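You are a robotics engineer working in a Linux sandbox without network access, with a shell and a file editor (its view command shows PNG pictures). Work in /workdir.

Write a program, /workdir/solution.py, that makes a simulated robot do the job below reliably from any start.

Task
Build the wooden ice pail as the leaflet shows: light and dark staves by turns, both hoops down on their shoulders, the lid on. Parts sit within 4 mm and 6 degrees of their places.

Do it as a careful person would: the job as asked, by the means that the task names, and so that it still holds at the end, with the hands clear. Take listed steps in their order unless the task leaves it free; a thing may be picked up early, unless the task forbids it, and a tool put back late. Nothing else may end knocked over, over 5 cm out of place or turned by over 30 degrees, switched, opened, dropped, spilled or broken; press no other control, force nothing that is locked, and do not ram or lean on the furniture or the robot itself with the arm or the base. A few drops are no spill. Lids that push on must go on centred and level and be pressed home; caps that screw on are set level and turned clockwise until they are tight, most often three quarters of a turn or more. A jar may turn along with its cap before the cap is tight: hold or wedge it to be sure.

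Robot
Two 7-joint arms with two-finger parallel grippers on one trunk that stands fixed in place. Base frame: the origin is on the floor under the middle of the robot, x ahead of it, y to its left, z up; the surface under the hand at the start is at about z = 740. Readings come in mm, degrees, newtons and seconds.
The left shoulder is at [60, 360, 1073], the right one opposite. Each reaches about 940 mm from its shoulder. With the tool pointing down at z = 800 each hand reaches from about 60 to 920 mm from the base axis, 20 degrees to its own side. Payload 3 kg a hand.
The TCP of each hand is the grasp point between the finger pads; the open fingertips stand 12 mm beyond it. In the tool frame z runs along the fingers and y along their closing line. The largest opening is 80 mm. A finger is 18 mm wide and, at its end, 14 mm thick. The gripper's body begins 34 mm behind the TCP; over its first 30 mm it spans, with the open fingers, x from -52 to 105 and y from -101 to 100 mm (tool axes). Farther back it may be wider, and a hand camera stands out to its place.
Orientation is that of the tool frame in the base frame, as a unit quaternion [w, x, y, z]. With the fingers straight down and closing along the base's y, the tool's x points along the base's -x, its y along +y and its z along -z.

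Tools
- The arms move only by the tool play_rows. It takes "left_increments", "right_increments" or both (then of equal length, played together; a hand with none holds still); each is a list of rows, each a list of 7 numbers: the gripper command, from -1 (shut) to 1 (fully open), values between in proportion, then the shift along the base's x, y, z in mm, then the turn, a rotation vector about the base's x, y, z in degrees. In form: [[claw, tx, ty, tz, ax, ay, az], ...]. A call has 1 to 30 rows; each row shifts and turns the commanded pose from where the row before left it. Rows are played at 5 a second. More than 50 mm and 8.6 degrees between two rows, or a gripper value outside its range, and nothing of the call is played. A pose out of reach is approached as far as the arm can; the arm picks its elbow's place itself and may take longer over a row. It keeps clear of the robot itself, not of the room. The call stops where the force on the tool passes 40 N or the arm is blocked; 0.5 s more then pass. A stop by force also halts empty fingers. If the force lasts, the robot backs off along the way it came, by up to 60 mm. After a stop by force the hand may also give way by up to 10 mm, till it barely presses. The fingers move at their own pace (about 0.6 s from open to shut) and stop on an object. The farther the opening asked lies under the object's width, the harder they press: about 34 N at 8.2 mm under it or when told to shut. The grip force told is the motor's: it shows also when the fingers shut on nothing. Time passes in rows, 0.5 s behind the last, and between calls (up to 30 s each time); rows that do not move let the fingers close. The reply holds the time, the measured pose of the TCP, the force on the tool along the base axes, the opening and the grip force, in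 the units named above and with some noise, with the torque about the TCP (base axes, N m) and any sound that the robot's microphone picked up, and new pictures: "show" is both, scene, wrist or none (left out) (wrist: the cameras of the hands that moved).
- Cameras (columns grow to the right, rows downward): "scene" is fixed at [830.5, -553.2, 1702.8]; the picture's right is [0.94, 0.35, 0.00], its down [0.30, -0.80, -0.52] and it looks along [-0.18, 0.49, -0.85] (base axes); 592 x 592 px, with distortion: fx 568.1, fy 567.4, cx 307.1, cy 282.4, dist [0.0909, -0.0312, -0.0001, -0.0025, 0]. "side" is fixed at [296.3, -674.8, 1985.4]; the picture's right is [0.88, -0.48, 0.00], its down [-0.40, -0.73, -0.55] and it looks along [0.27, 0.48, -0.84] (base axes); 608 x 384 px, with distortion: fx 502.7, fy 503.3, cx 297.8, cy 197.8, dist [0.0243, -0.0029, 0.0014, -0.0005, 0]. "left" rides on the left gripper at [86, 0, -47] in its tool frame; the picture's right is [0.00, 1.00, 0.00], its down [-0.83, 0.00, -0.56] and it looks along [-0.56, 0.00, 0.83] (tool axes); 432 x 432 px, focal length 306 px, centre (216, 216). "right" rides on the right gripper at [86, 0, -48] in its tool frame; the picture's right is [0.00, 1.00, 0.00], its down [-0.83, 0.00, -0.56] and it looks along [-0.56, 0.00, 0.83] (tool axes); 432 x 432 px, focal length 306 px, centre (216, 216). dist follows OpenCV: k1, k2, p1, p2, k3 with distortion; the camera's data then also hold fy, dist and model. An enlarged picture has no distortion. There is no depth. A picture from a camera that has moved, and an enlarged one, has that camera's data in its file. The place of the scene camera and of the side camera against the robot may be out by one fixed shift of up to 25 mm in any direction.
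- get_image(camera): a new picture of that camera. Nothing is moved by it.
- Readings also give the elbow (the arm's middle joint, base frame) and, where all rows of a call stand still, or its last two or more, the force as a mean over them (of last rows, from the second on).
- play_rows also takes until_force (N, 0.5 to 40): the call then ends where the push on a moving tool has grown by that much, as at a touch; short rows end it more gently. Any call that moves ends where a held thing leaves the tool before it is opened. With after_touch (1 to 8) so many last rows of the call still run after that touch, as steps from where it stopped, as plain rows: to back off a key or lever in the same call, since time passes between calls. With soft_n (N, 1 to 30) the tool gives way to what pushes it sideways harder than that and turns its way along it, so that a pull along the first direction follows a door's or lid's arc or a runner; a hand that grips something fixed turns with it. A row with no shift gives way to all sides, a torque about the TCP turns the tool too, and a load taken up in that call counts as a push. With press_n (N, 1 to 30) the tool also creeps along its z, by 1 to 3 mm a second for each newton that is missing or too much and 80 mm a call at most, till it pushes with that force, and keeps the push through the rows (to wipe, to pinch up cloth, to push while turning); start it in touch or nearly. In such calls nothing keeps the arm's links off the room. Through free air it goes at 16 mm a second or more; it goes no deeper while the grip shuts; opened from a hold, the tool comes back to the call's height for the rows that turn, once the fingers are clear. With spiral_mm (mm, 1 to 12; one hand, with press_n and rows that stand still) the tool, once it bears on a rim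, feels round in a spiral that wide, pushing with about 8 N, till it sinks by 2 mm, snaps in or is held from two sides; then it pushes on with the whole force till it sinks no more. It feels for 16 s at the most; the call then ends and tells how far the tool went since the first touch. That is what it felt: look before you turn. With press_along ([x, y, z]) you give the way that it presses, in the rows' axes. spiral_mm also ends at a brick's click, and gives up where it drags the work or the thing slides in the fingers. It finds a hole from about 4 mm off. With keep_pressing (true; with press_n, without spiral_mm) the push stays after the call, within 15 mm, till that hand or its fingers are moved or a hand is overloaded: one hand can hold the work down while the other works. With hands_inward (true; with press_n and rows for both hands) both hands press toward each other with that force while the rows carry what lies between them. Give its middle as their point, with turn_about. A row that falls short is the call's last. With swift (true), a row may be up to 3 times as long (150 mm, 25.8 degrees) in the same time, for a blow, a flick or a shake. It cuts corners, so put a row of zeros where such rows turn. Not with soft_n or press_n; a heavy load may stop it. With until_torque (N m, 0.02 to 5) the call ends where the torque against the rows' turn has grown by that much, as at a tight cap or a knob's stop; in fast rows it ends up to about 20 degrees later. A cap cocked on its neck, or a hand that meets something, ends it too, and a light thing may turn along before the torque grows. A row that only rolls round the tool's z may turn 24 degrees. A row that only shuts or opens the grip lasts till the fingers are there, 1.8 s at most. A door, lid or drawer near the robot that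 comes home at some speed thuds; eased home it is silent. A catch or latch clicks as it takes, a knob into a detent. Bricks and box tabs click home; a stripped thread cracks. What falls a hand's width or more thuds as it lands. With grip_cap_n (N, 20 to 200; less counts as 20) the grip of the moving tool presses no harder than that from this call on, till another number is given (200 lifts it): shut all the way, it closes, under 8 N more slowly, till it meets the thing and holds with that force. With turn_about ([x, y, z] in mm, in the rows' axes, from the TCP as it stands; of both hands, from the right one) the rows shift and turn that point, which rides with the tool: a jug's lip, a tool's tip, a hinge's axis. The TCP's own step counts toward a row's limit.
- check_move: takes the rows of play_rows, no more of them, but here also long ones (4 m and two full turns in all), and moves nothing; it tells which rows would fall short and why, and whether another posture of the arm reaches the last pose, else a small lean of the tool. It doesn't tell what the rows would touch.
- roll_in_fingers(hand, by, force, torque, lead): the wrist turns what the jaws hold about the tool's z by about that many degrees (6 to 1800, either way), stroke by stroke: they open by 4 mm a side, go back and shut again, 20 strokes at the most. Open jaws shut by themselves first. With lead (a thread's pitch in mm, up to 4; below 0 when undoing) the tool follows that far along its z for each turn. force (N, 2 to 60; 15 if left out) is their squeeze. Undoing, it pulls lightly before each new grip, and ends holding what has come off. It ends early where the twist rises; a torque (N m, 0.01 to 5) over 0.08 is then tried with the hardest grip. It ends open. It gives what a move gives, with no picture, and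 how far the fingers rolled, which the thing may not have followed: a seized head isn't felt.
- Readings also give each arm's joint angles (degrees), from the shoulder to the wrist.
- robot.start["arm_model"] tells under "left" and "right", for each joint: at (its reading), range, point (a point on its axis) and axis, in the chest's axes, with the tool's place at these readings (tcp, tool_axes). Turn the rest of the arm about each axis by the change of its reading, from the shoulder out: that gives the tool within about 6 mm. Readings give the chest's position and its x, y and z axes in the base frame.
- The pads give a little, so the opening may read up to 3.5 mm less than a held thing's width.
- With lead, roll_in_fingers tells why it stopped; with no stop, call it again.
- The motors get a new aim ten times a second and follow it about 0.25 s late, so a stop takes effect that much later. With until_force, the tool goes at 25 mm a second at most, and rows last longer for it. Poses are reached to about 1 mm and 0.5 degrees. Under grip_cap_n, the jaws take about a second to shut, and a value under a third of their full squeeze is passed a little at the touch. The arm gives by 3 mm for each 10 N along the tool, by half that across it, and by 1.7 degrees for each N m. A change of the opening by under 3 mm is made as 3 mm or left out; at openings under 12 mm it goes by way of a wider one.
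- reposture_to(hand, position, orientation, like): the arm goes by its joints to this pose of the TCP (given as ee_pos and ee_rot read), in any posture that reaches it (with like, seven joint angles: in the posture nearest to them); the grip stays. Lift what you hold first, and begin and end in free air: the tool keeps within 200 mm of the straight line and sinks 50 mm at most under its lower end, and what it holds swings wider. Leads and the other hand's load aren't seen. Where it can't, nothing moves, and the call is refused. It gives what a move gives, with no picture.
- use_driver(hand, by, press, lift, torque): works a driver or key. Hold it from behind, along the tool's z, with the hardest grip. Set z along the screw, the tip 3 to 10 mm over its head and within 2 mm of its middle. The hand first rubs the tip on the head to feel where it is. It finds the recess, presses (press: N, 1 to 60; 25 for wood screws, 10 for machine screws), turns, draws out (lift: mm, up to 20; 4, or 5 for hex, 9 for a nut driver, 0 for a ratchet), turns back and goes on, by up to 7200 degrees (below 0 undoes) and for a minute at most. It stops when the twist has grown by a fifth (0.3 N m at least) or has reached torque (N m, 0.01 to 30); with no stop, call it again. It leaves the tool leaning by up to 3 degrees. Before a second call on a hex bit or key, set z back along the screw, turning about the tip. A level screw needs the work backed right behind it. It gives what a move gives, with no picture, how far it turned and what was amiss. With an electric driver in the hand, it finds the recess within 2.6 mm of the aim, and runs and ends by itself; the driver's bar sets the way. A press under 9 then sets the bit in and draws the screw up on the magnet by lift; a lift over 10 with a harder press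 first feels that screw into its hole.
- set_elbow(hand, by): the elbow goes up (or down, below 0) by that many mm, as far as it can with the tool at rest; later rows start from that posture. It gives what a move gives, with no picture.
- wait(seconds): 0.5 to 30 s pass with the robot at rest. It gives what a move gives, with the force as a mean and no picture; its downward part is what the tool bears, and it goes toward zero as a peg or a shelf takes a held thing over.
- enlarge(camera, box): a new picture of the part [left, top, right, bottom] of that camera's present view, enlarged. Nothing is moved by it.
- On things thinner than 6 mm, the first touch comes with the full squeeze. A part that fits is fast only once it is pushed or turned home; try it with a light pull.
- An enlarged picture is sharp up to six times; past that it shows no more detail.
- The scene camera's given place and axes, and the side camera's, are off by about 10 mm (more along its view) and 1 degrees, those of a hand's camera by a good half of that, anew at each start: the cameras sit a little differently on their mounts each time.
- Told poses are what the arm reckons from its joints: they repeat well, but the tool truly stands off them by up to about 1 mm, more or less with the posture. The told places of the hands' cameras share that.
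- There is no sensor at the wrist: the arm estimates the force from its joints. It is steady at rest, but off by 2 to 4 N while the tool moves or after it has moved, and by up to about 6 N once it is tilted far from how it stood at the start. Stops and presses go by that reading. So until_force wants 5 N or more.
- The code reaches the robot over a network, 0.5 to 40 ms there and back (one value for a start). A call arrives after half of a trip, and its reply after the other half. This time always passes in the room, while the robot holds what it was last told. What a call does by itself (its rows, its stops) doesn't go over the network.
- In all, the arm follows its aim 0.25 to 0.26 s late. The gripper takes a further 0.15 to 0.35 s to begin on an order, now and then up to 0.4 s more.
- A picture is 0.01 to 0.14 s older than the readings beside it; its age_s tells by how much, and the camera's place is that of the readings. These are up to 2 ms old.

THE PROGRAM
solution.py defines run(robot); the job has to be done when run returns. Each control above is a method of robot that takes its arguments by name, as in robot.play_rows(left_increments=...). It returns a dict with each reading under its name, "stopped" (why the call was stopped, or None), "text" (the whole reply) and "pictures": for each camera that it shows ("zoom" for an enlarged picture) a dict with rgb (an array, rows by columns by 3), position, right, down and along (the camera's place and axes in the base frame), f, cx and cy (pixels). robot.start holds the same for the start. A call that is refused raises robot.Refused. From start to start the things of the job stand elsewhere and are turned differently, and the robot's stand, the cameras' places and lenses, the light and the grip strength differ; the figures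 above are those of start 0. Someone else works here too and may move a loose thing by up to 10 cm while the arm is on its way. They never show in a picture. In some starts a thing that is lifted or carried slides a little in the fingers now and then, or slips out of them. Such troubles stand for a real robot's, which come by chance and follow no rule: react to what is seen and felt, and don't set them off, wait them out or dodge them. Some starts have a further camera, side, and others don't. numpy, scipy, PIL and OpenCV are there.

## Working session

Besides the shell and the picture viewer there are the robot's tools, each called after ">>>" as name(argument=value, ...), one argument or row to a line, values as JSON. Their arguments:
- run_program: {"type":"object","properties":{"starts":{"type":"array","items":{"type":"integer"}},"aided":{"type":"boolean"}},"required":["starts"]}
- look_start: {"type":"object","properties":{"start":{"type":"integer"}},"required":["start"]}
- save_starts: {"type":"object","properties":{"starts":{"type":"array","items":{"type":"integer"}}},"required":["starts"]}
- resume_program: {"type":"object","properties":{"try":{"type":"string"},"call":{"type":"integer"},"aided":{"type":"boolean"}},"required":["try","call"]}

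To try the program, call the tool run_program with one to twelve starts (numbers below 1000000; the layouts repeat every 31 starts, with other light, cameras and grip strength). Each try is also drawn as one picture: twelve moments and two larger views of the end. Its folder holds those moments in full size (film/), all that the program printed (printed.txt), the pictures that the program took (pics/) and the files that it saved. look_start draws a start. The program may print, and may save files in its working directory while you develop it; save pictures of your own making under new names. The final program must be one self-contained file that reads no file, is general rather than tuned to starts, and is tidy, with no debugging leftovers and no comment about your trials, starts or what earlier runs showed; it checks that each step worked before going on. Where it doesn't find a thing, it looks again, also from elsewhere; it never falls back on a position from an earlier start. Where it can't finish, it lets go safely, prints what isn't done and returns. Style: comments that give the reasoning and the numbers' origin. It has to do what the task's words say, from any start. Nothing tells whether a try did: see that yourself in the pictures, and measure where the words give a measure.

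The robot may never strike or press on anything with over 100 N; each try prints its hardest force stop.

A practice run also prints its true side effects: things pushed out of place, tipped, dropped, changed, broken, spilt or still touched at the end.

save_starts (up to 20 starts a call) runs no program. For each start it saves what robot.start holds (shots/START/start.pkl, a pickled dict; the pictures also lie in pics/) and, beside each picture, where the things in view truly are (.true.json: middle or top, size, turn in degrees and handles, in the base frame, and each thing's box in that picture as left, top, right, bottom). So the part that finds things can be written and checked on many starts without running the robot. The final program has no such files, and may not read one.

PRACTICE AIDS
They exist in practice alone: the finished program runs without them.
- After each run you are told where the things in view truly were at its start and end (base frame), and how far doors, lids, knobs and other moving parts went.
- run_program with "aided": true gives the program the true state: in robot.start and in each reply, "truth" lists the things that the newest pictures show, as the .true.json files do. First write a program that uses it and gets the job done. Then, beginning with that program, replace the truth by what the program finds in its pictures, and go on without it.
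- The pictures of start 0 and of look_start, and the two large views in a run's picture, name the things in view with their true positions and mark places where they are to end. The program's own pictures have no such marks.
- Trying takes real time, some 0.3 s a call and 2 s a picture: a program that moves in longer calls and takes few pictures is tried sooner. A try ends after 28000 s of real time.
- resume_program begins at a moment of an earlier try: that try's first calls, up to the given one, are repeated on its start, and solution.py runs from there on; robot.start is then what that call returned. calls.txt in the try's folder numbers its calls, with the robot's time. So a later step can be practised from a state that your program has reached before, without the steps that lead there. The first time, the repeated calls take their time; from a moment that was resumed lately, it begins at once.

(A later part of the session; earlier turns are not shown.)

```bash
cd /workdir; cat runs/014_start0/log.txt | tail -60; echo ------; cat runs/014_start1/log.txt | tail -30
```

```text
[  41 t  63.5]  find lid True [ 834.56 -210.65  747.89   -0.15    0.02    0.06] [0.84, 0.32, 0.31, 0.29]
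[  41 t  63.5]  find drain plate True [ 716.56 -193.59  748.55    0.09    0.24    2.4 ] [0.82, 0.44, 0.29, 0.28]
[  41 t  63.5]  find brass hoop True [ 752.9  -393.83  747.58   -0.1     0.4   165.34] [0.86, 0.8, 0.78, 0.78, 0.56, 0.52]
[  41 t  63.5]  find black hoop True [793.32 368.08 748.48   0.18  -0.5   37.12] [0.66, 0.58, 0.57, 0.55, 0.37, 0.35]
[  41 t  63.5] board [739.32 -29.4  747.22   0.09   0.2   -0.05]
[  41 t  63.5] foot [769.81 -29.02 748.94   0.01  -0.     0.03]
[  41 t  63.5] light stave [ 630.3    76.11  748.32   -0.28    0.17 -179.11]
[  41 t  63.5] light stave [ 630.32  159.01  748.5    -0.27    0.16 -179.46]
[  41 t  63.5] light stave [ 630.37  241.92  748.33   -0.33    0.15 -179.59]
[  41 t  63.5] light stave [630.29 325.27 748.26   0.32  -0.16 179.36]
[  41 t  63.5] dark stave [ 629.53 -133.42  748.      0.25   -0.16  179.73]
[  41 t  63.5] dark stave [ 629.64 -216.52  748.17    0.19   -0.15  179.92]
[  41 t  63.5] dark stave [ 629.75 -299.46  747.94   -0.17    0.15 -179.56]
[  41 t  63.5] dark stave [ 629.72 -382.6   747.64   -0.27    0.15 -179.77]
[  41 t  63.5] liner [773.16 142.09 748.47   0.97   2.48  -5.2 ]
[  41 t  63.5] lid [ 834.56 -210.65  747.89   -0.15    0.02    0.06]
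[  41 t  63.5] drain plate [ 716.56 -193.59  748.55    0.09    0.24    2.4 ]
[  41 t  63.5] brass hoop [ 752.9  -393.83  747.58   -0.1     0.4   165.34]
[  41 t  63.5] black hoop [793.32 368.08 748.48   0.18  -0.5   37.12]
[  41 t  63.5] === add light stave
[  44 t  81.2]   plan light stave left cost 0.8 slot 180 yaw -89>-90 tilt -0 stretch 547 673
[  48 t  86.7]   look light stave True [ 630.69   75.62  749.12    0.11    0.02 -179.86] [0.75, 0.75]
[  52 t  91.7]   look light stave True [ 630.69   75.6   749.01    0.06    0.07 -179.88] [0.7, 0.6]
[  58 t 100.2]  took light stave w 8.0 f 34.2 inhand [-0.38  0.05  0.4  -0.02  0.02 -0.09] [0.75, 0.6] F [-1.3, 0.5, 0.2]
[  62 t 103.7]   meas True off [  5.52  -1.28 122.08  -0.01  -0.08  -0.24] inhand [ 1.31  0.11 -0.91 -0.05 -0.11 -0.02] foot [769.56 -29.07 750.3    0.23] [0.66, 0.66, 0.88, 0.79, 0.79] F [-1.5, 1.4, 0.2]
[  66 t 111.3]   meas False off [ 6.48 -0.53 26.86  0.03 -0.07  0.4 ] inhand [ 1.31  0.11 -0.91 -0.05 -0.11 -0.02] foot [769.31 -29.76 749.53   0.09] [0.76] F [-0.2, 1.0, 0.6]
[  71 t 119.0]   STOP  row 8 (left hand): the force on the tool changed by as much as w [-1.8, 1.8, 1.7] [712.9, -30.6, 860.5] w 8.0 []
[  71 t 119.0]  lower True off [ 0.14 -0.35  0.94  0.09 -0.01 -0.07] F [-1.8, 1.8, 1.7] [-0.27, -0.28, 0.22]
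[  72 t 119.0]  work place [721.31 -21.76 749.53  -0.03  -0.07   5.09] from [769.31 -29.76 749.53  -0.02  -0.07   0.09]
[  76 t 125.0]  meas False off [ 1.95 -1.35  2.12 -0.07  0.25 -0.01] inhand [ 1.31  0.11 -0.91 -0.05 -0.11 -0.02] foot [724.19 -23.46 749.18   5.  ] [0.78, 0.78] F [3.5, 0.2, 2.1]
[  78 t 128.2]  STOP  row 6 (left hand): the force on the tool changed by as much as w [0.2, 0.7, 1.3] [668.1, -29.2, 860.8] w 8.0 []
[  86 t 137.7]  inspect light stave True [ 0.29  0.34  0.04 -0.05 -0.02  0.07] foot [724.95 -23.42 748.52   5.1 ] [0.8, 0.89, 0.81]
[  86 t 137.7] === add light stave
[  87 t 137.7]   plan light stave left cost 1.7 slot 90 yaw -89>-175 tilt 0 stretch 514 649
[  91 t 144.5]   look light stave True [ 630.65  158.41  749.22    0.09    0.01 -179.82] [0.69, 0.69]
[  95 t 149.5]   look light stave True [ 630.66  158.38  749.02   -0.02    0.2  -179.86] [0.67, 0.63]
[ 101 t 158.1]  took light stave w 8.0 f 34.1 inhand [-0.82  0.07  0.33 -0.03 -0.32 -0.05] [0.77, 0.75] F [-0.3, 0.7, -0.7]
[ 105 t 163.2]   meas True off [  6.35  -1.8  121.93   0.13   0.    -0.27] inhand [-0.04  0.18 -0.23 -0.04 -0.31 -0.01] foot [723.95 -23.52 749.14   5.25] [0.68, 0.88, 0.84, 0.84] F [-0.6, 1.1, 0.5]
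[ 109 t 170.6]   meas False off [ 5.75  0.7  26.23  0.11 -0.03  0.28] inhand [-0.04  0.18 -0.23 -0.04 -0.31 -0.01] foot [723.61 -23.47 749.21   5.19] [0.8] F [-0.6, 1.8, 1.9]
[ 114 t 178.1]  lower False off [-0.04  0.02  0.96 -0.01  0.01 -0.25] F [-1.1, 1.1, 6.6] [0.07, 0.11, 0.34]
[ 118 t 184.9]   meas True off [  0.23   0.39 121.36  -0.09  -0.01  -0.37] inhand [-0.05  0.16 -0.25 -0.   -0.3   0.06] foot [723.8  -23.54 749.23   5.26] [0.64, 0.88, 0.83, 0.82] F [-0.6, 1.4, -0.7]
[ 122 t 192.1]   meas False off [ 6.29  0.52 26.6  -0.06 -0.03  0.18] inhand [-0.05  0.16 -0.25 -0.   -0.3   0.06] foot [723.73 -23.43 749.24   5.23] [0.81] F [-0.5, 0.7, 0.6]
[ 127 t 199.7]   STOP  row 8 (left hand): the force on the tool changed by as much as w [-1.6, 2.0, 2.5] [718.8, 32.9, 860.6] w 8.0 []
[ 127 t 199.7]  lower True off [ 0.09 -0.27  0.66 -0.03  0.09  0.21] F [-1.6, 2.0, 2.5] [-0.22, -0.04, 0.19]
[ 135 t 208.7]  inspect light stave True [-0.14  0.4   0.08 -0.08  0.08  0.21] foot [724.81 -22.75 748.23   5.24] [0.77, 0.85, 0.8]
[ 135 t 208.7] === add light stave
[ 136 t 208.7]   plan light stave left cost 10.4 slot -90 yaw -90>5 tilt 15 stretch 483 674
[ 140 t 214.6]   look light stave True [ 630.86  241.34  749.2     0.     -0.05 -179.84] [0.72, 0.72]
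[ 144 t 219.6]   look light stave True [ 630.91  241.21  748.96   -0.06    0.01 -179.89] [0.68, 0.58]
[ 150 t 227.9]  took light stave w 8.0 f 34.1 inhand [-0.27  0.07 -0.79 -0.09  0.01 -0.03] [0.77, 0.62] F [-1.2, 0.4, -0.5]
[ 154 t 233.1]   meas True off [  6.08   0.75 120.91   0.15  -0.14  -0.45] inhand [ 0.03  0.   -0.98 -0.   -0.04  0.11] foot [723.76 -23.14 749.71   5.26] [0.71, 0.89, 0.79, 0.79] F [0.1, 0.6, -0.4]
[ 158 t 240.6]   meas False off [ 6.47 -0.59 26.57  0.19 -0.07  0.06] inhand [ 0.03  0.   -0.98 -0.   -0.04  0.11] foot [724.18 -23.3  749.41   5.26] [0.73] F [-0.2, 2.0, 1.3]
[ 163 t 248.3]  lower False off [-0.24 -0.29  0.59 -0.1   0.16  0.08] F [-2.3, 1.9, 6.3] [-0.06, -0.1, 0.23]
[ 167 t 255.0]   meas True off [ -0.15  -0.35 121.07  -0.24   0.09  -0.01] inhand [ 0.07 -0.01 -0.99 -0.    0.    0.18] foot [723.85 -23.45 749.92   5.2 ] [0.72, 0.88, 0.76, 0.76] F [-0.3, 1.0, -1.4]
[ 171 t 262.5]   meas False off [ 6.28 -1.15 26.08 -0.2   0.14 -0.04] inhand [ 0.07 -0.01 -0.99 -0.    0.    0.18] foot [724.01 -23.44 749.47   5.24] [0.74] F [-0.1, 0.8, 1.9]
[ 176 t 269.8]  lower False off [-0.1  -0.25  0.34 -0.17  0.18 -0.09] F [-1.5, 2.2, 6.4] [-0.14, 0.08, 0.26]
[ 180 t 276.5]   meas True off [ -0.26  -0.2  121.    -0.22   0.1   -0.01] inhand [ 0.15  0.01 -1.05 -0.   -0.03  0.15] foot [723.63 -23.33 750.04   5.24] [0.73, 0.89, 0.77, 0.77] F [-0.5, 1.0, -0.3]
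[ 184 t 284.0]   meas False off [ 5.57 -0.91 25.98 -0.15  0.13 -0.  ] inhand [ 0.15  0.01 -1.05 -0.   -0.03  0.15] foot [724.19 -23.14 749.54   5.26] [0.73] F [-1.2, 1.9, 1.5]
[ 189 t 291.3]  lower False off [-0.07  0.01  0.42 -0.14  0.18 -0.07] F [-2.2, 2.3, 6.2] [0.08, -0.06, 0.23]
[ 190 t 297.0]  SETBACK in add the light stave does not go in []
------
[  41 t  63.1] board [740.24  71.68 747.96  -0.15   0.09  -0.1 ]
[  41 t  63.1] foot [769.82  72.02 749.07  -0.05   0.01   0.  ]
[  41 t  63.1] light stave [ 631.17  176.37  748.21   -0.1    -0.23 -179.89]
[  41 t  63.1] light stave [ 631.4   259.52  747.85   -0.1    -0.24 -179.55]
[  41 t  63.1] light stave [631.29 342.82 747.75   0.18   0.23 179.75]
[  41 t  63.1] light stave [631.36 426.23 747.41   0.13   0.21 179.9 ]
[  41 t  63.1] dark stave [630.39 -33.53 748.97   0.13   0.23 179.49]
[  41 t  63.1] dark stave [ 630.33 -116.44  749.42    0.07    0.2   179.97]
[  41 t  63.1] dark stave [ 630.35 -199.46  749.5    -0.01    0.21  179.84]
[  41 t  63.1] dark stave [ 630.34 -282.25  749.61   -0.08   -0.22 -179.64]
[  41 t  63.1] liner [820.74 231.31 748.97  -0.04  -0.35  -5.29]
[  41 t  63.1] lid [840.81 -86.56 749.35  -0.08   0.15  -7.37]
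[  41 t  63.1] drain plate [717.1  -93.44 749.64   0.05   0.1   10.89]
[  41 t  63.1] brass hoop [ 758.86 -290.34  749.69   -0.26    0.3     5.02]
[  41 t  63.1] black hoop [796.62 464.82 748.16   0.22  -0.48  81.04]
[  41 t  63.1] === add light stave
[  44 t  81.0]   plan light stave left cost 0.0 slot 180 yaw -90>-90 tilt 0 stretch 508 626
[  48 t  86.7]   look light stave True [ 631.28  177.17  749.35   -0.03   -0.19 -180.  ] [0.78, 0.78]
[  52 t  91.8]   look light stave True [ 631.19  177.35  749.66    0.01   -0.27 -179.88] [0.75, 0.68]
[  58 t 100.1]  took light stave w 7.4 f 38.5 inhand [-0.33 -0.19  1.03 -1.02  0.01  0.08] [0.76, 0.48] F [0.3, 0.2, 0.0]
[  62 t 103.6]   meas True off [  5.47  -0.51 122.15  -0.19   0.08  -0.08] inhand [ 0.23 -0.15  0.63 -1.1   0.06  0.07] foot [770.    72.2  749.23   0.03] [0.77, 0.87, 0.82, 0.81] F [-0.3, 0.2, -0.3]
[  66 t 111.0]   meas False off [ 5.74 -0.43 26.43 -0.2   0.1  -0.08] inhand [ 0.23 -0.15  0.63 -1.1   0.06  0.07] foot [770.05  72.15 749.21   0.04] [0.86] F [-0.7, 0.8, -0.1]
[  71 t 118.4]  lower False off [-0.09  0.11  0.39 -0.07 -0.07 -0.27] F [-1.0, 2.4, 5.9] [-0.22, 0.21, -0.21]
[  75 t 125.2]   meas True off [ -0.11  -0.42 121.3   -0.03   0.07  -0.09] inhand [ 0.25 -0.13  0.57 -1.23  0.02  0.02] foot [770.04  71.92 749.37   0.  ] [0.78, 0.89, 0.82, 0.82] F [0.9, 0.0, -0.9]
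[  79 t 132.6]   meas False off [ 5.85  0.38 26.49 -0.09  0.08 -0.15] inhand [ 0.25 -0.13  0.57 -1.23  0.02  0.02] foot [770.07  72.2  749.34   0.05] [0.84] F [0.1, 0.5, -1.4]
[  84 t 139.8]  lower False off [-0.32 -0.13  0.22 -0.05 -0.11 -0.07] F [0.5, 1.4, 4.2] [-0.1, 0.06, -0.13]
[  88 t 146.6]   meas True off [  0.53  -0.07 121.57   0.07  -0.07  -0.09] inhand [ 0.25 -0.11  0.55 -1.23 -0.01  0.02] foot [770.16  72.21 749.32   0.02] [0.78, 0.89, 0.82, 0.82] F [0.5, 1.1, -1.4]
[  92 t 154.2]   meas False off [ 5.92  0.2  25.69  0.04 -0.05 -0.1 ] inhand [ 0.25 -0.11  0.55 -1.23 -0.01  0.02] foot [770.11  72.08 749.29   0.03] [0.87] F [0.8, -0.8, -1.9]
[  97 t 161.6]  lower False off [ 0.35  0.19  0.48  0.06 -0.18 -0.21] F [-1.3, 2.0, 6.4] [-0.23, 0.1, -0.16]
[  98 t 167.3]  SETBACK in add the light stave does not go in []
```

```bash
cd /workdir; cat src/10_head.py src/20_shapes.py src/40_arm.py src/50_parts.py
```

```text
"""Builds the wooden ice pail in the leaflet's order.

  1 foot   2 four light staves   3 four dark staves   4 black hoop
  5 brass hoop   6 steel liner   7 drain plate   8 lid

The fits are a few tenths of a millimetre wide, finer than the told camera
places and the arms' own reckoning.  So every part is an edge model that is
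fitted to the hand cameras' pictures, and a held part is lined up against the
pail in pictures that show both at once: what is wrong with a camera's place
is then wrong for both alike and drops out.

Lengths are in mm, angles in degrees, poses are 4 x 4 matrices.
"""
import itertools

import cv2
import numpy as np
from numpy.linalg import inv, norm
from scipy.spatial import ConvexHull
from scipy.spatial.transform import Rotation


class Setback(Exception):
    """A try at a step did not work out; the text says why."""


# ---------------------------------------------------------------- geometry

UP = np.array([0.0, 0.0, 1.0])


def pose(p=(0, 0, 0), R=None):
    T = np.eye(4)
    T[:3, 3] = p
    if R is not None:
        T[:3, :3] = R
    return T


def rot(axis, degrees):
    return Rotation.from_euler(axis, degrees, degrees=True).as_matrix()


def turned(axis, degrees):
    return pose(R=rot(axis, degrees))


def apply(T, points):
    return np.asarray(points, float) @ T[:3, :3].T + T[:3, 3]


def from_vector(d):
    """The pose of a shift d[:3] and a rotation vector d[3:]."""
    return pose(d[:3], Rotation.from_rotvec(d[3:], degrees=True).as_matrix())


def to_vector(T):
    return np.r_[T[:3, 3], Rotation.from_matrix(T[:3, :3]).as_rotvec(degrees=True)]


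def raised(T, height):
    return pose((0, 0, height)) @ T


def heading(v):
    return np.degrees(np.arctan2(v[1], v[0]))


def direction(degrees):
    return rot('z', degrees)[:, 0]


def wrap(angle, period=360.0):
    return (angle + period / 2) % period - period / 2


def lean(T):
    """The angle between a pose's z axis and the vertical."""
    return np.degrees(np.arccos(np.clip(T[2, 2], -1, 1)))


def grid(*axes):
    return np.array(list(itertools.product(*axes)), float)


def span(half, step):
    n = int(round(half / step))
    return np.arange(-n, n + 1) * step


# ------------------------------------------------------------------ shapes
# Sizes were measured by triangulation in enlarged pictures of the parts.

TABLE_Z = 740.0
BOARD_Z = 749.0                 # the work board is 9 mm thick
TAN_22 = np.tan(np.pi / 8)      # an octagon's half side per mm of apothem

FOOT_TOP = 30.0                 # rim and middle of the foot are equally high
GROOVE_FLOOR = 10.0
STAVE_APOTHEM = 52.0            # inner face of a 13 mm stave, centred in the 51.7 to 65.35 groove
STAVE_HEIGHT = 110.0
LOWER_SHOULDER, UPPER_SHOULDER = 44.0, 87.0     # above a stave's lower end
PAIL_TOP = GROOVE_FLOOR + STAVE_HEIGHT
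LINER_HEIGHT, LINER_FLOOR = 104.0, 4.0
LID_PLUG = 7.0                  # the part of the lid that sinks into the liner


def octagon(apothem, z):
    """Corners of an octagon whose sides face 0, 45, 90 ... degrees."""
    t = np.radians(45.0 * np.arange(8) - 22.5)
    r = apothem / np.cos(np.pi / 8)
    return np.c_[r * np.cos(t), r * np.sin(t), np.full(8, float(z))]


def circle(radius, z, n=24):
    t = np.arange(n) * 2 * np.pi / n
    return np.c_[radius * np.cos(t), radius * np.sin(t), np.full(n, float(z))]


class Shape:
    """A rigid thing: points on its edges, convex solids that hide what is
    behind them, and points on its faces where its colour can be read."""

    def __init__(self):
        self.points, self.tangents, self.lengths = [], [], []
        self.barrels, self.solids, self.paint, self.cloud = [], [], [], []

    def line(self, a, b, n):
        a, b = np.asarray(a, float), np.asarray(b, float)
        # The ends are left out: at a corner two edges run into each other.
        for t in np.linspace(0.12, 0.88, n) if n > 1 else [0.5]:
            self.points.append(a + t * (b - a))
            self.tangents.append((b - a) / norm(b - a))
            self.lengths.append(norm(b - a) / n)

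    def loop(self, corners, n):
        for a, b in zip(corners, np.roll(corners, -1, axis=0)):
            self.line(a, b, n)

    def ring(self, radius, z, n):
        for p in circle(radius, z, n):
            self.points.append(p)
            self.tangents.append(np.array([-p[1], p[0], 0]) / radius)
            self.lengths.append(2 * np.pi * radius / n)

    def solid(self, *corners):
        corners = np.vstack(corners)
        hull = ConvexHull(corners)
        self.solids.append(np.unique(hull.equations.round(4), axis=0))
        for triangle in corners[hull.simplices]:
            for a, b in zip(triangle, np.roll(triangle, 1, axis=0)):
                self.cloud.extend(np.linspace(a, b, int(norm(b - a) / 6) + 2))

    def wall(self, *rings):
        """A hollow ring, as one convex solid a side."""
        n = len(rings[0])
        for k in range(n):
            self.solid(*[r[[k, (k + 1) % n]] for r in rings])

    def finish(self):
        for name in ('points', 'tangents', 'lengths', 'paint', 'cloud'):
            setattr(self, name, np.array(getattr(self, name), float))
        self.cloud = self.cloud[np.unique((self.cloud // 4), axis=0, return_index=True)[1]]
        self.middle = (self.cloud.min(0) + self.cloud.max(0)) / 2
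        self.radius = norm(self.cloud - self.middle, axis=1).max() + 4
        most = max(len(s) for s in self.solids)
        self.planes = np.array([s[np.arange(most) % len(s)] for s in self.solids])
        return self

    def hides(self, eye, points):
        """Which points lie behind or in this shape (all in its own frame)."""
        rays = eye - points
        t = np.clip(((self.middle - points) * rays).sum(1) / (rays * rays).sum(1), 0, 1)
        near = norm(points + t[:, None] * rays - self.middle, axis=1) < self.radius
        hidden = np.zeros(len(points), bool)
        if near.any():
            normals = self.planes[..., :3]
            # The solids are shrunk by 0.12 mm so that they don't hide their own edges.
            a = np.einsum('nd,skd->nsk', points[near], normals) + self.planes[..., 3] + 0.12
            b = np.einsum('nd,skd->nsk', rays[near], normals)
            cut = -a / np.where(abs(b) < 1e-9, 1e-9, b)
            enter = np.where(b <= -1e-9, cut, 0).max(2)
            leave = np.where(b > -1e-9, cut, 1).min(2)
            hidden[near] = (enter < leave).any(1)
        return hidden

    def outline(self, eye):
        """Points, tangents and lengths of the edges that can be seen from eye."""
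        P, D, L = [self.points], [self.tangents], [self.lengths]
        for radius, low, high in self.barrels:      # a round side's outline moves with the eye
            if norm(eye[:2]) > radius + 1:
                swing = np.degrees(np.arccos(radius / norm(eye[:2])))
                n = max(2, int((high - low) / 6))
                for side in (-swing, swing):
                    foot = radius * direction(heading(eye) + side)
                    P.append(foot + np.linspace(low + 2, high - 2, n)[:, None] * UP)
                    D.append(np.tile(UP, (n, 1)))
                    L.append(np.full(n, (high - low) / n))
        P, D, L = np.vstack(P), np.vstack(D), np.concatenate(L)
        seen = ~self.hides(eye, P)
        return P[seen], D[seen], L[seen]


def foot_shape():
    """Origin under its middle."""
    s = Shape()
    for apothem, z, n in ((69.15, 30, 8), (66.85, 30, 6), (65.35, 28.3, 6), (49.7, 30, 7),
                          (51.7, 28, 6), (69.15, 10, 6), (69.15, 2, 6)):
        s.loop(octagon(apothem, z), n)
    s.solid(octagon(69.15, 0), octagon(69.15, GROOVE_FLOOR))
    s.solid(octagon(51.7, 0), octagon(51.7, 28), octagon(49.7, 30))
    s.wall(octagon(69.15, 0), octagon(69.15, 30), octagon(66.85, 30),
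           octagon(65.35, 28.3), octagon(65.35, 0))
    s.paint = circle(30, 30)
    return s.finish()


def stave_shape():
    """Origin at the lower middle of the flat inner face, x towards the stepped outer face."""
    def section(thick, z):
        inner, outer = 21.18, 21.18 + thick * TAN_22
        return np.array([[0, -inner, z], [thick, -outer, z], [thick, outer, z], [0, inner, z]])

    s = Shape()
    for thick, low, high, n in ((13.05, 1.2, LOWER_SHOULDER, 8), (10.55, LOWER_SHOULDER, UPPER_SHOULDER, 8),
                                (8.1, UPPER_SHOULDER, 107.05, 4)):
        a, b = section(thick, low), section(thick, high)
        s.solid(a, b)
        for k in range(4):
            s.line(a[k], b[k], n)
        s.line(a[1], a[2], 7)
        s.line(b[1], b[2], 7)
        # The grain changes at each step; seen edge on, these short lines are all that fixes a stave's lean.
        s.line(a[0], a[1], 6)
        s.line(a[3], a[2], 6)
        s.paint += [[x, y, (low + high) / 2 + dz] for x in (0, thick) for y in (-12, 0, 12) for dz in (-5, 5)]
    end, top = section(13.05, 1.2), section(6.05, STAVE_HEIGHT)
    s.solid(section(8.1, 107.05), top)
    s.line(end[0], end[3], 7)
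    for edge, n in (([0, 1], 4), ([2, 3], 4), ([0, 3], 8), ([1, 2], 8)):
        s.line(*top[edge], n)
    return s.finish()


def hoop_shape(inner, outer, height, lug_end, lug_height):
    """Origin under its middle, the two 14 mm wide lugs along x."""
    s = Shape()
    rings = [octagon(a, z) for a in (inner, outer) for z in (0.3, height)]
    for corners in rings:
        s.loop(corners, 7)
    s.wall(*rings)
    for side in (-1, 1):
        low, high = (np.array([[side * outer, -7, z], [side * lug_end, -7, z],
                               [side * lug_end, 7, z], [side * outer, 7, z]]) for z in (0.3, lug_height))
        s.solid(low, high)
        for k in range(3):
            s.line(low[k], low[k + 1], 3)
            s.line(high[k], high[k + 1], 3)
        for k in (1, 2):
            s.line(low[k], high[k], 2)
    s.paint = [p for a in (inner, outer) for p in circle(a, height / 2, 8)]
    s.outer = outer
    return s.finish()


def liner_shape():
    s = Shape()
    for radius, z in ((50.5, LINER_HEIGHT), (46.5, LINER_HEIGHT), (50.5, 0.5)):
        s.ring(radius, z, 56)
    s.barrels = [(50.5, 0, LINER_HEIGHT)]
    s.wall(*[circle(r, z) for r in (47.0, 50.5) for z in (0, LINER_HEIGHT)])
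    s.solid(circle(50.5, 0), circle(50.5, LINER_FLOOR))
    s.paint = np.vstack([circle(50.5, z) for z in (30, 70)])
    return s.finish()


def drain_shape():
    """A 91 mm plate on a ring, with a post whose knob is 16 mm thick."""
    s = Shape()
    for radius, z, n in ((45.65, 11.8, 64), (8, 68, 14), (8, 86, 14), (6.1, 88.2, 12)):
        s.ring(radius, z, n)
    s.barrels = [(5, 12, 68), (8, 68, 86)]
    s.solid(circle(40, 0), circle(40, 9))
    s.solid(circle(45.6, 9), circle(45.6, 11.8))
    s.solid(circle(5, 11.8, 12), circle(5, 68, 12))
    s.solid(circle(8, 68, 12), circle(8, 86, 12), circle(6.1, 88.2, 12))
    s.paint = np.vstack([circle(13, 11.8, 8), circle(42, 11.8)])
    return s.finish()


def lid_shape():
    """A 108 mm disc over its plug, with a knob 26 mm thick."""
    s = Shape()
    for radius, z, n in ((53.9, LID_PLUG, 56), (53.9, 14.1, 56), (49.9, 18.2, 56),
                         (13, 29.2, 18), (13, 40.1, 18), (10, 43.1, 16)):
        s.ring(radius, z, n)
    s.barrels = [(13, 29, 40)]
    s.solid(circle(45.5, 0), circle(45.5, LID_PLUG))
    s.solid(circle(53.9, LID_PLUG), circle(53.9, 14.1), circle(49.9, 18.2))
    s.solid(circle(7, 18, 12), circle(7, 29.2, 12))
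    s.solid(circle(13, 29.2, 16), circle(13, 40.1, 16), circle(10, 43.1, 16))
    s.paint = circle(35, 18.2)
    return s.finish()


BOARD_HALF = np.array([160.0, 400.0])
# Middles of the eight holders on the board, whose x points away from the robot.
HOLDERS = [np.array([-115.5, side * (105.0 + 83 * k), 0]) for side in (1, -1) for k in range(4)]


def board_shape():
    """Origin in the middle of its top; each holder is a pair of 12 mm high rails."""
    s = Shape()
    corners = np.array([[-1, -1, 0], [1, -1, 0], [1, 1, 0], [-1, 1, 0]]) * np.r_[BOARD_HALF, 0]
    s.loop(corners, 50)
    for holder in HOLDERS:
        for side in (-1, 1):
            s.solid(holder + grid((7 * side, 13 * side), (-20, 20), (0, 12)))
    s.paint = grid(np.arange(-80, 150, 20), np.arange(-380, 390, 20), [0])
    return s.finish()


SHAPES = {
    'board': board_shape(), 'foot': foot_shape(), 'stave': stave_shape(),
    'black hoop': hoop_shape(63.2, 66.15, 16, 82.0, 16),
    'brass hoop': hoop_shape(61.0, 63.85, 12, 79.8, 11.5),
    'liner': liner_shape(), 'drain plate': drain_shape(), 'lid': lid_shape(),
}


def finger_boxes(opening):
    """Low and high corners, in the tool frame, of both pads and both fingers above them."""
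    gap = opening / 2
    boxes = []
    for side in (-1, 1):
        for x, ys, zs in ((9.5, (0, 14.5), (-7, 12)), (11, (8, 27), (-34, -7))):
            y = sorted(side * (gap + v) for v in ys)
            boxes.append([(-x, y[0], zs[0]), (x, y[1], zs[1])])
    return np.array(boxes, float)


# The rest of the hand as seen by the other hand's camera, within the told outer bounds.
BODY_BOXES = np.array([
    [(-21, -102, -100), (21, 102, -34)],        # palm
    [(-52, -19, -90), (-20, 19, -49)],          # the box on its back
    [(68, -20, -90), (110, 20, -38)],           # camera
    [(20, -12, -100), (70, 12, -62)],           # its bracket
    [(-88, -88, -260), (88, 88, -98)],          # wrist, whichever way it is turned
], float)


def hand_shape(boxes):
    s = Shape()
    for low, high in boxes:
        # 1 mm larger all round, so that a finger's own edges aren't taken for a part's.
        s.solid(grid(*zip(low - 1, high + 1)))
    return s.finish()


# -------------------------------------------------------------------- arms

DOWN = np.diag([-1.0, 1.0, -1.0])       # fingers straight down, camera on the robot's side
# From the arm model: the wrist's centre lies 207 mm behind the TCP and 88 mm beside the tool's
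# axis, and gets 719 mm from the shoulder when the elbow is straight.
WRIST_BEHIND, WRIST_BESIDE, STRETCH_LIMIT = 207.0, 88.0, 712.0
# Joint 7 lets the tool turn from -119 to 209 degrees (mirrored on the left) against the arm's heading.
ROLL_RANGE = (-119.0, 209.0)


def tool_axes(yaw, tilt=0.0):
    """Tool axes turned by yaw; tilt above 0 swings the fingers away from the camera's side."""
    return rot('z', yaw) @ rot('y', -tilt) @ DOWN


class Arm:
    def __init__(self, robot, name):
        self.robot, self.name = robot, name
        self.side = 1 if name == 'right' else -1
        self.shoulder = np.array([60.0, -360.0 * self.side, 1073.0])
        # The told mount is off by about 6 mm and 0.6 degrees.
        self.mount = Node(TOLD_MOUNT, (7, 7, 7, 0.7, 0.7, 0.7))
        self.claw, self.held, self.reply, self.stopped = 1.0, None, robot.start, None
        self.node = Node(np.eye(4))     # what is held hangs on this
        # The joints stick and slip, so the tool is at up to 0.5 mm from its aim.
        self.at = self.aim = self.measured()

    @property
    def at(self):
        return self.node.T

    @at.setter
    def at(self, T):
        self.node.T = T

    def read(self, key):
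        return self.reply[f'{self.name}_{key}']

    def measured(self):
        w, x, y, z = self.read('ee_rot')
        return pose(self.read('ee_pos'), Rotation.from_quat([x, y, z, w]).as_matrix())

    def width(self):
        return self.read('grip_width')

    def stretch(self, T):
        """How far from the shoulder the wrist's centre has to be for a tool pose (or many)."""
        z = T[..., :3, 2]
        v = T[..., :3, 3] - WRIST_BEHIND * z - self.shoulder
        return np.hypot((v * z).sum(-1), norm(np.cross(v, z), axis=-1) - WRIST_BESIDE)

    def angles(self, T):
        """A tool pose's yaw, unwound as joint 7 has to take it, and its swing off the vertical."""
        x, y, z, w = Rotation.from_matrix(T[:3, :3] @ DOWN).as_quat()
        ahead = heading(T[:3, 3] - self.shoulder)
        middle = ahead + self.side * np.mean(ROLL_RANGE)
        yaw = middle + wrap(2 * np.degrees(np.arctan2(z, w)) - middle)
        return yaw, Rotation.from_matrix(rot('z', -yaw) @ T[:3, :3] @ DOWN).as_rotvec(degrees=True)

    def roll_room(self, T):
        """Roughly how many degrees joint 7 has left at a tool pose."""
        roll = self.side * (self.angles(T)[0] - heading(T[:3, 3] - self.shoulder))
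        return min(roll - ROLL_RANGE[0], ROLL_RANGE[1] - roll)

    def between(self, A, B, step, turn):
        """Poses from A (left out) to B, at most step mm and turn degrees apart.  The swing turns
        along with the yaw, so a part that is upright at both ends is upright all the way."""
        (yaw_a, swing_a), (yaw_b, swing_b) = self.angles(A), self.angles(B)
        rows = max(norm(B[:3, 3] - A[:3, 3]) / step, (abs(yaw_b - yaw_a) + norm(swing_b - swing_a)) / turn)
        return [pose(A[:3, 3] + t * (B[:3, 3] - A[:3, 3]),
                     rot('z', yaw_a + t * (yaw_b - yaw_a))
                     @ from_vector(np.r_[0, 0, 0, swing_a + t * (swing_b - swing_a)])[:3, :3] @ DOWN)
                for t in np.linspace(0, 1, max(1, int(np.ceil(rows))) + 1)[1:]]

    def path(self, targets, step, turn=8.0, start=None):
        starts = [self.aim if start is None else start] + list(targets)
        return [T for A, B in zip(starts, targets) for T in self.between(A, B, step, turn)]

    def within_reach(self, T, limit=STRETCH_LIMIT - 15):
        """The pose, drawn level towards the shoulder as far as the arm needs."""
        while self.stretch(T) > limit and norm((T[:3, 3] - self.shoulder)[:2]) > 300:
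            T = pose(-4 * direction(heading(T[:3, 3] - self.shoulder))) @ T
        return T

    def route(self, A, B, height):
        """Corners of a way from A up to a height of the TCP, across, and down to B."""
        up, over = (raised(T, max(0.0, height - T[2, 3])) for T in (A, B))
        across = [self.within_reach(T) for T in self.between(up, over, 90.0, 24.0)[:-1]]
        return [up] + across + [over, B]

    def rows(self, poses):
        rows = []
        for A, B in zip([self.aim] + poses, poses):
            turn = Rotation.from_matrix(B[:3, :3] @ A[:3, :3].T).as_rotvec(degrees=True)
            rows.append([float(v) for v in (self.claw, *(B[:3, 3] - A[:3, 3]), *turn)])
        return rows

    def can_follow(self, targets):
        """Whether the robot's own check finds the straight moves through targets in reach."""
        rows = self.rows(self.path(targets, 400.0, 60.0))
        try:
            return 'every row is in reach' in self.robot.check_move(**{f'{self.name}_increments': rows})['text']
        except self.robot.Refused:      # more rows or turns than one check takes: the model has to do
            return True

    def play(self, poses, **options):
        """Plays the poses; False if the robot stopped on the way."""
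        for k in range(0, len(poses), 30):
            chunk = poses[k:k + 30]
            self.reply = self.robot.play_rows(**{f'{self.name}_increments': self.rows(chunk)}, **options)
            self.at, self.aim, self.stopped = self.measured(), chunk[-1], self.reply['stopped']
            if self.stopped:
                self.aim = self.at
                return False
        return True

    def move(self, *targets, step=40.0):
        """Straight moves through free air, begun and ended gently so that a held part isn't jerked."""
        corners = [self.aim] + self.path(targets, step)
        corners = corners[:1] + [B for A, B in zip(corners, corners[1:]) if norm(to_vector(inv(A) @ B)) > 0.01]
        poses = []
        for k, (A, B) in enumerate(zip(corners, corners[1:])):
            poses += self.between(A, B, step / 2.5, 3.5) if k in (0, len(corners) - 2) else [B]
        if not self.play(poses):
            raise Setback(f'the {self.name} arm was stopped on its way: {self.stopped}')

    def reposture(self, T, joints):
        """Goes to a pose by the joints, in the posture nearest to the one given; False if refused."""
        x, y, z, w = Rotation.from_matrix(T[:3, :3]).as_quat()
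        try:
            self.reply = self.robot.reposture_to(hand=self.name, position=T[:3, 3].tolist(),
                                                 orientation=[w, x, y, z], like=list(joints))
        except self.robot.Refused:
            return False
        self.at = self.aim = self.measured()
        return not self.reply['stopped']

    def feel(self, target, force, step=4.0):
        """A slow straight move that ends at a touch; True if nothing was touched."""
        return self.play(self.path([target], step, 1.0), until_force=force)

    def settle(self):
        self.reply = self.robot.wait(seconds=0.5)
        self.at = self.measured()

    def jaws(self, opening):
        """Sets the opening (0: shut with the full squeeze) and waits for the fingers."""
        claw = float(np.clip(opening / 40.0 - 1, -1, 1))
        if claw != self.claw:
            self.claw = claw
            self.play([self.aim])

    def camera_pose(self, point, distance, yaw, tilt=0.0):
        """The tool pose that has a point in the middle of the picture."""
        axes = tool_axes(yaw, tilt)
        return pose(point - axes @ (self.mount.T[:3, 3] + distance * self.mount.T[:3, 2]), axes)

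    def picture(self, points=None, margin=10.0):
        """A View, enlarged to the points (base frame) and margin mm round them."""
        box = None
        if points is not None:
            X = apply(inv(self.at @ self.mount.T), points)
            X = X[X[:, 2] > 20]
            if len(X):
                u = FOCAL * X[:, :2] / X[:, 2:] + PICTURE / 2
                pad = FOCAL * margin / X[:, 2:]
                low, high = np.clip((u - pad).min(0), 0, PICTURE), np.clip((u + pad).max(0), 0, PICTURE)
                size = int(max((high - low).max(), PICTURE / 6))        # sharp up to six times
                corner = np.clip((low + high - size) / 2, 0, PICTURE - size).astype(int)
                if size < 0.9 * PICTURE:
                    box = [int(v) for v in (*corner, *(corner + size))]
        if box:
            view = View(self.robot.enlarge(camera=self.name, box=box)['pictures']['zoom'], self.mount)
        else:
            view = View(self.robot.get_image(camera=self.name)['pictures'][self.name], self.mount)
        view.hands = [Thing('fingers', hand_shape(finger_boxes(self.width())), view.tool)]
        self.at = view.told             # the camera's place is told more finely than the tool's
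        # After a stop the aim is known only roughly; on average it lies where the tool does.
        self.aim = self.aim @ from_vector(0.3 * to_vector(inv(self.aim) @ self.at))
        return view


# ------------------------------------------------------------------- parts

# What is believed of a pose before a fit (shifts, then turns, in the part's own axes).
STANDING = (20, 20, 0.7, 0.15, 0.15, 15)        # flat on the board
LOOSE = (20, 20, 5, 3, 3, 15)                   # at rest somewhere, perhaps over the board's edge
KNOWN = (4, 4, 1, 0.6, 0.6, 3)                  # where it was last seen
GRIPPED = (2, 2, 2, 1.5, 1.5, 1.5)
SEATED = (0.4, 0.4, 0.3, 0.4, 0.4, 0.6)
# Support (see there) is about 0.6 to 0.9 for a true fit, and under 0.45 for chance edges.
SURE = 0.5


class Part(Thing):
    def __init__(self, name, kind, T):
        super().__init__(name, SHAPES[kind], Node(T, LOOSE))
        self.kind, self.seat = kind, None       # seat: its place on the foot, once it is there

    def put(self, T, doubt, parent=None):
        """Gives the part a pose relative to a parent node."""
        self.node.parent = parent
        self.node.believe(doubt, T)


def fingertip(tilt):
    """How far the corners of a tilted pad's end lie below and ahead of the TCP."""
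    c, s = np.cos(np.radians(tilt)), np.sin(np.radians(abs(tilt)))
    return 12 * c + 9 * s, 9 * c + 12 * s


def grips(kind):
    """The ways to take a part: (tool pose in the part's frame, how much less it is liked)."""
    shape, found = SHAPES[kind], []
    if kind == 'stave':
        # By the faces of the thin top step, just clear of the shoulder.  A tilt
        # about the closing line keeps the pads flat and gains reach.
        for yaw, tilt in grid((90, -90), span(30, 7.5)):
            at = (4.05, 0, UPPER_SHOULDER + 2 + fingertip(tilt)[0])
            found.append((pose(at, tool_axes(yaw, tilt)), 0.25 * abs(tilt)))
    elif kind.endswith('hoop'):
        # By a lug, camera outside.  A tilt keeps the palm off the staves, but puts less pad on the lug.
        for yaw, tilt in grid((0, 180), (0, 7, 12, 17, 23, 30)):
            below, ahead = fingertip(tilt)
            at = -(shape.outer + 1.2 + ahead) * direction(yaw) + (below + 1.0) * UP
            found.append((pose(at, tool_axes(yaw, tilt)), 1.0 * tilt))
    elif kind == 'liner':
        # By its wall; seated, the rim is only 14 mm higher than the staves.
        for side, flip, tilt in grid(np.arange(0, 360, 30), (90, -90), span(24, 12)):
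            at = 48.5 * direction(side) + (LINER_HEIGHT - 12 + fingertip(tilt)[0]) * UP
            found.append((pose(at, tool_axes(side + flip, tilt)), 0.6 * abs(tilt)))
    else:
        for yaw, tilt in grid(np.arange(0, 360, 20), (0, 10, 20, -10, -20, -30, -40)):
            height = 81.0 if kind == 'drain plate' else max(37.0, 20.5 + fingertip(tilt)[0])
            found.append((pose(height * UP, tool_axes(yaw, tilt)), 0.4 * abs(tilt)))
    return found


# Width between the pads, and the openings to come down with and to let go with.
JAWS = {'stave': (8.1, 30, 17), 'black hoop': (14, 30, 24), 'brass hoop': (14, 30, 24),
        'liner': (4, 26, 14), 'drain plate': (16, 40, 26), 'lid': (26, 50, 40)}


def seats(kind, turns):
    """A part's places on the foot, one for each turn about the pail's axis."""
    at = {'stave': (STAVE_APOTHEM, 0, GROOVE_FLOOR),
          'black hoop': (0, 0, GROOVE_FLOOR + LOWER_SHOULDER),
          'brass hoop': (0, 0, GROOVE_FLOOR + UPPER_SHOULDER),
          'liner': (0, 0, FOOT_TOP), 'drain plate': (0, 0, FOOT_TOP + LINER_FLOOR),
          'lid': (0, 0, FOOT_TOP + LINER_HEIGHT - LID_PLUG)}[kind]
    return [turned('z', turn) @ pose(at) for turn in turns]


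def is_round(kind):
    return kind in ('liner', 'drain plate', 'lid')


def misfit(kind, A, B):
    """How far two poses of a part lie apart: mm at its middle, and degrees."""
    middle = SHAPES[kind].middle
    D = inv(A) @ B
    return norm(apply(D, middle) - middle), lean(D) if is_round(kind) else norm(to_vector(D)[3:])


def joined(parts):
    """One shape out of several parts, in the first one's frame."""
    s = Shape()
    for part in parts:
        T, shape = inv(parts[0].pose()) @ part.pose(), part.shape
        s.points += list(apply(T, shape.points))
        s.tangents += list(shape.tangents @ T[:3, :3].T)
        s.lengths += list(shape.lengths)
        s.cloud += list(apply(T, shape.cloud))
        s.solids += [planes @ inv(T) for planes in shape.solids]
    return s.finish()


def box_gap(boxes, points):
    """The least distance between boxes and points."""
    if not len(points):
        return np.inf
    outside = np.maximum(boxes[:, None, 0] - points, points - boxes[:, None, 1])
    return norm(np.maximum(outside, 0), axis=2).min()
```

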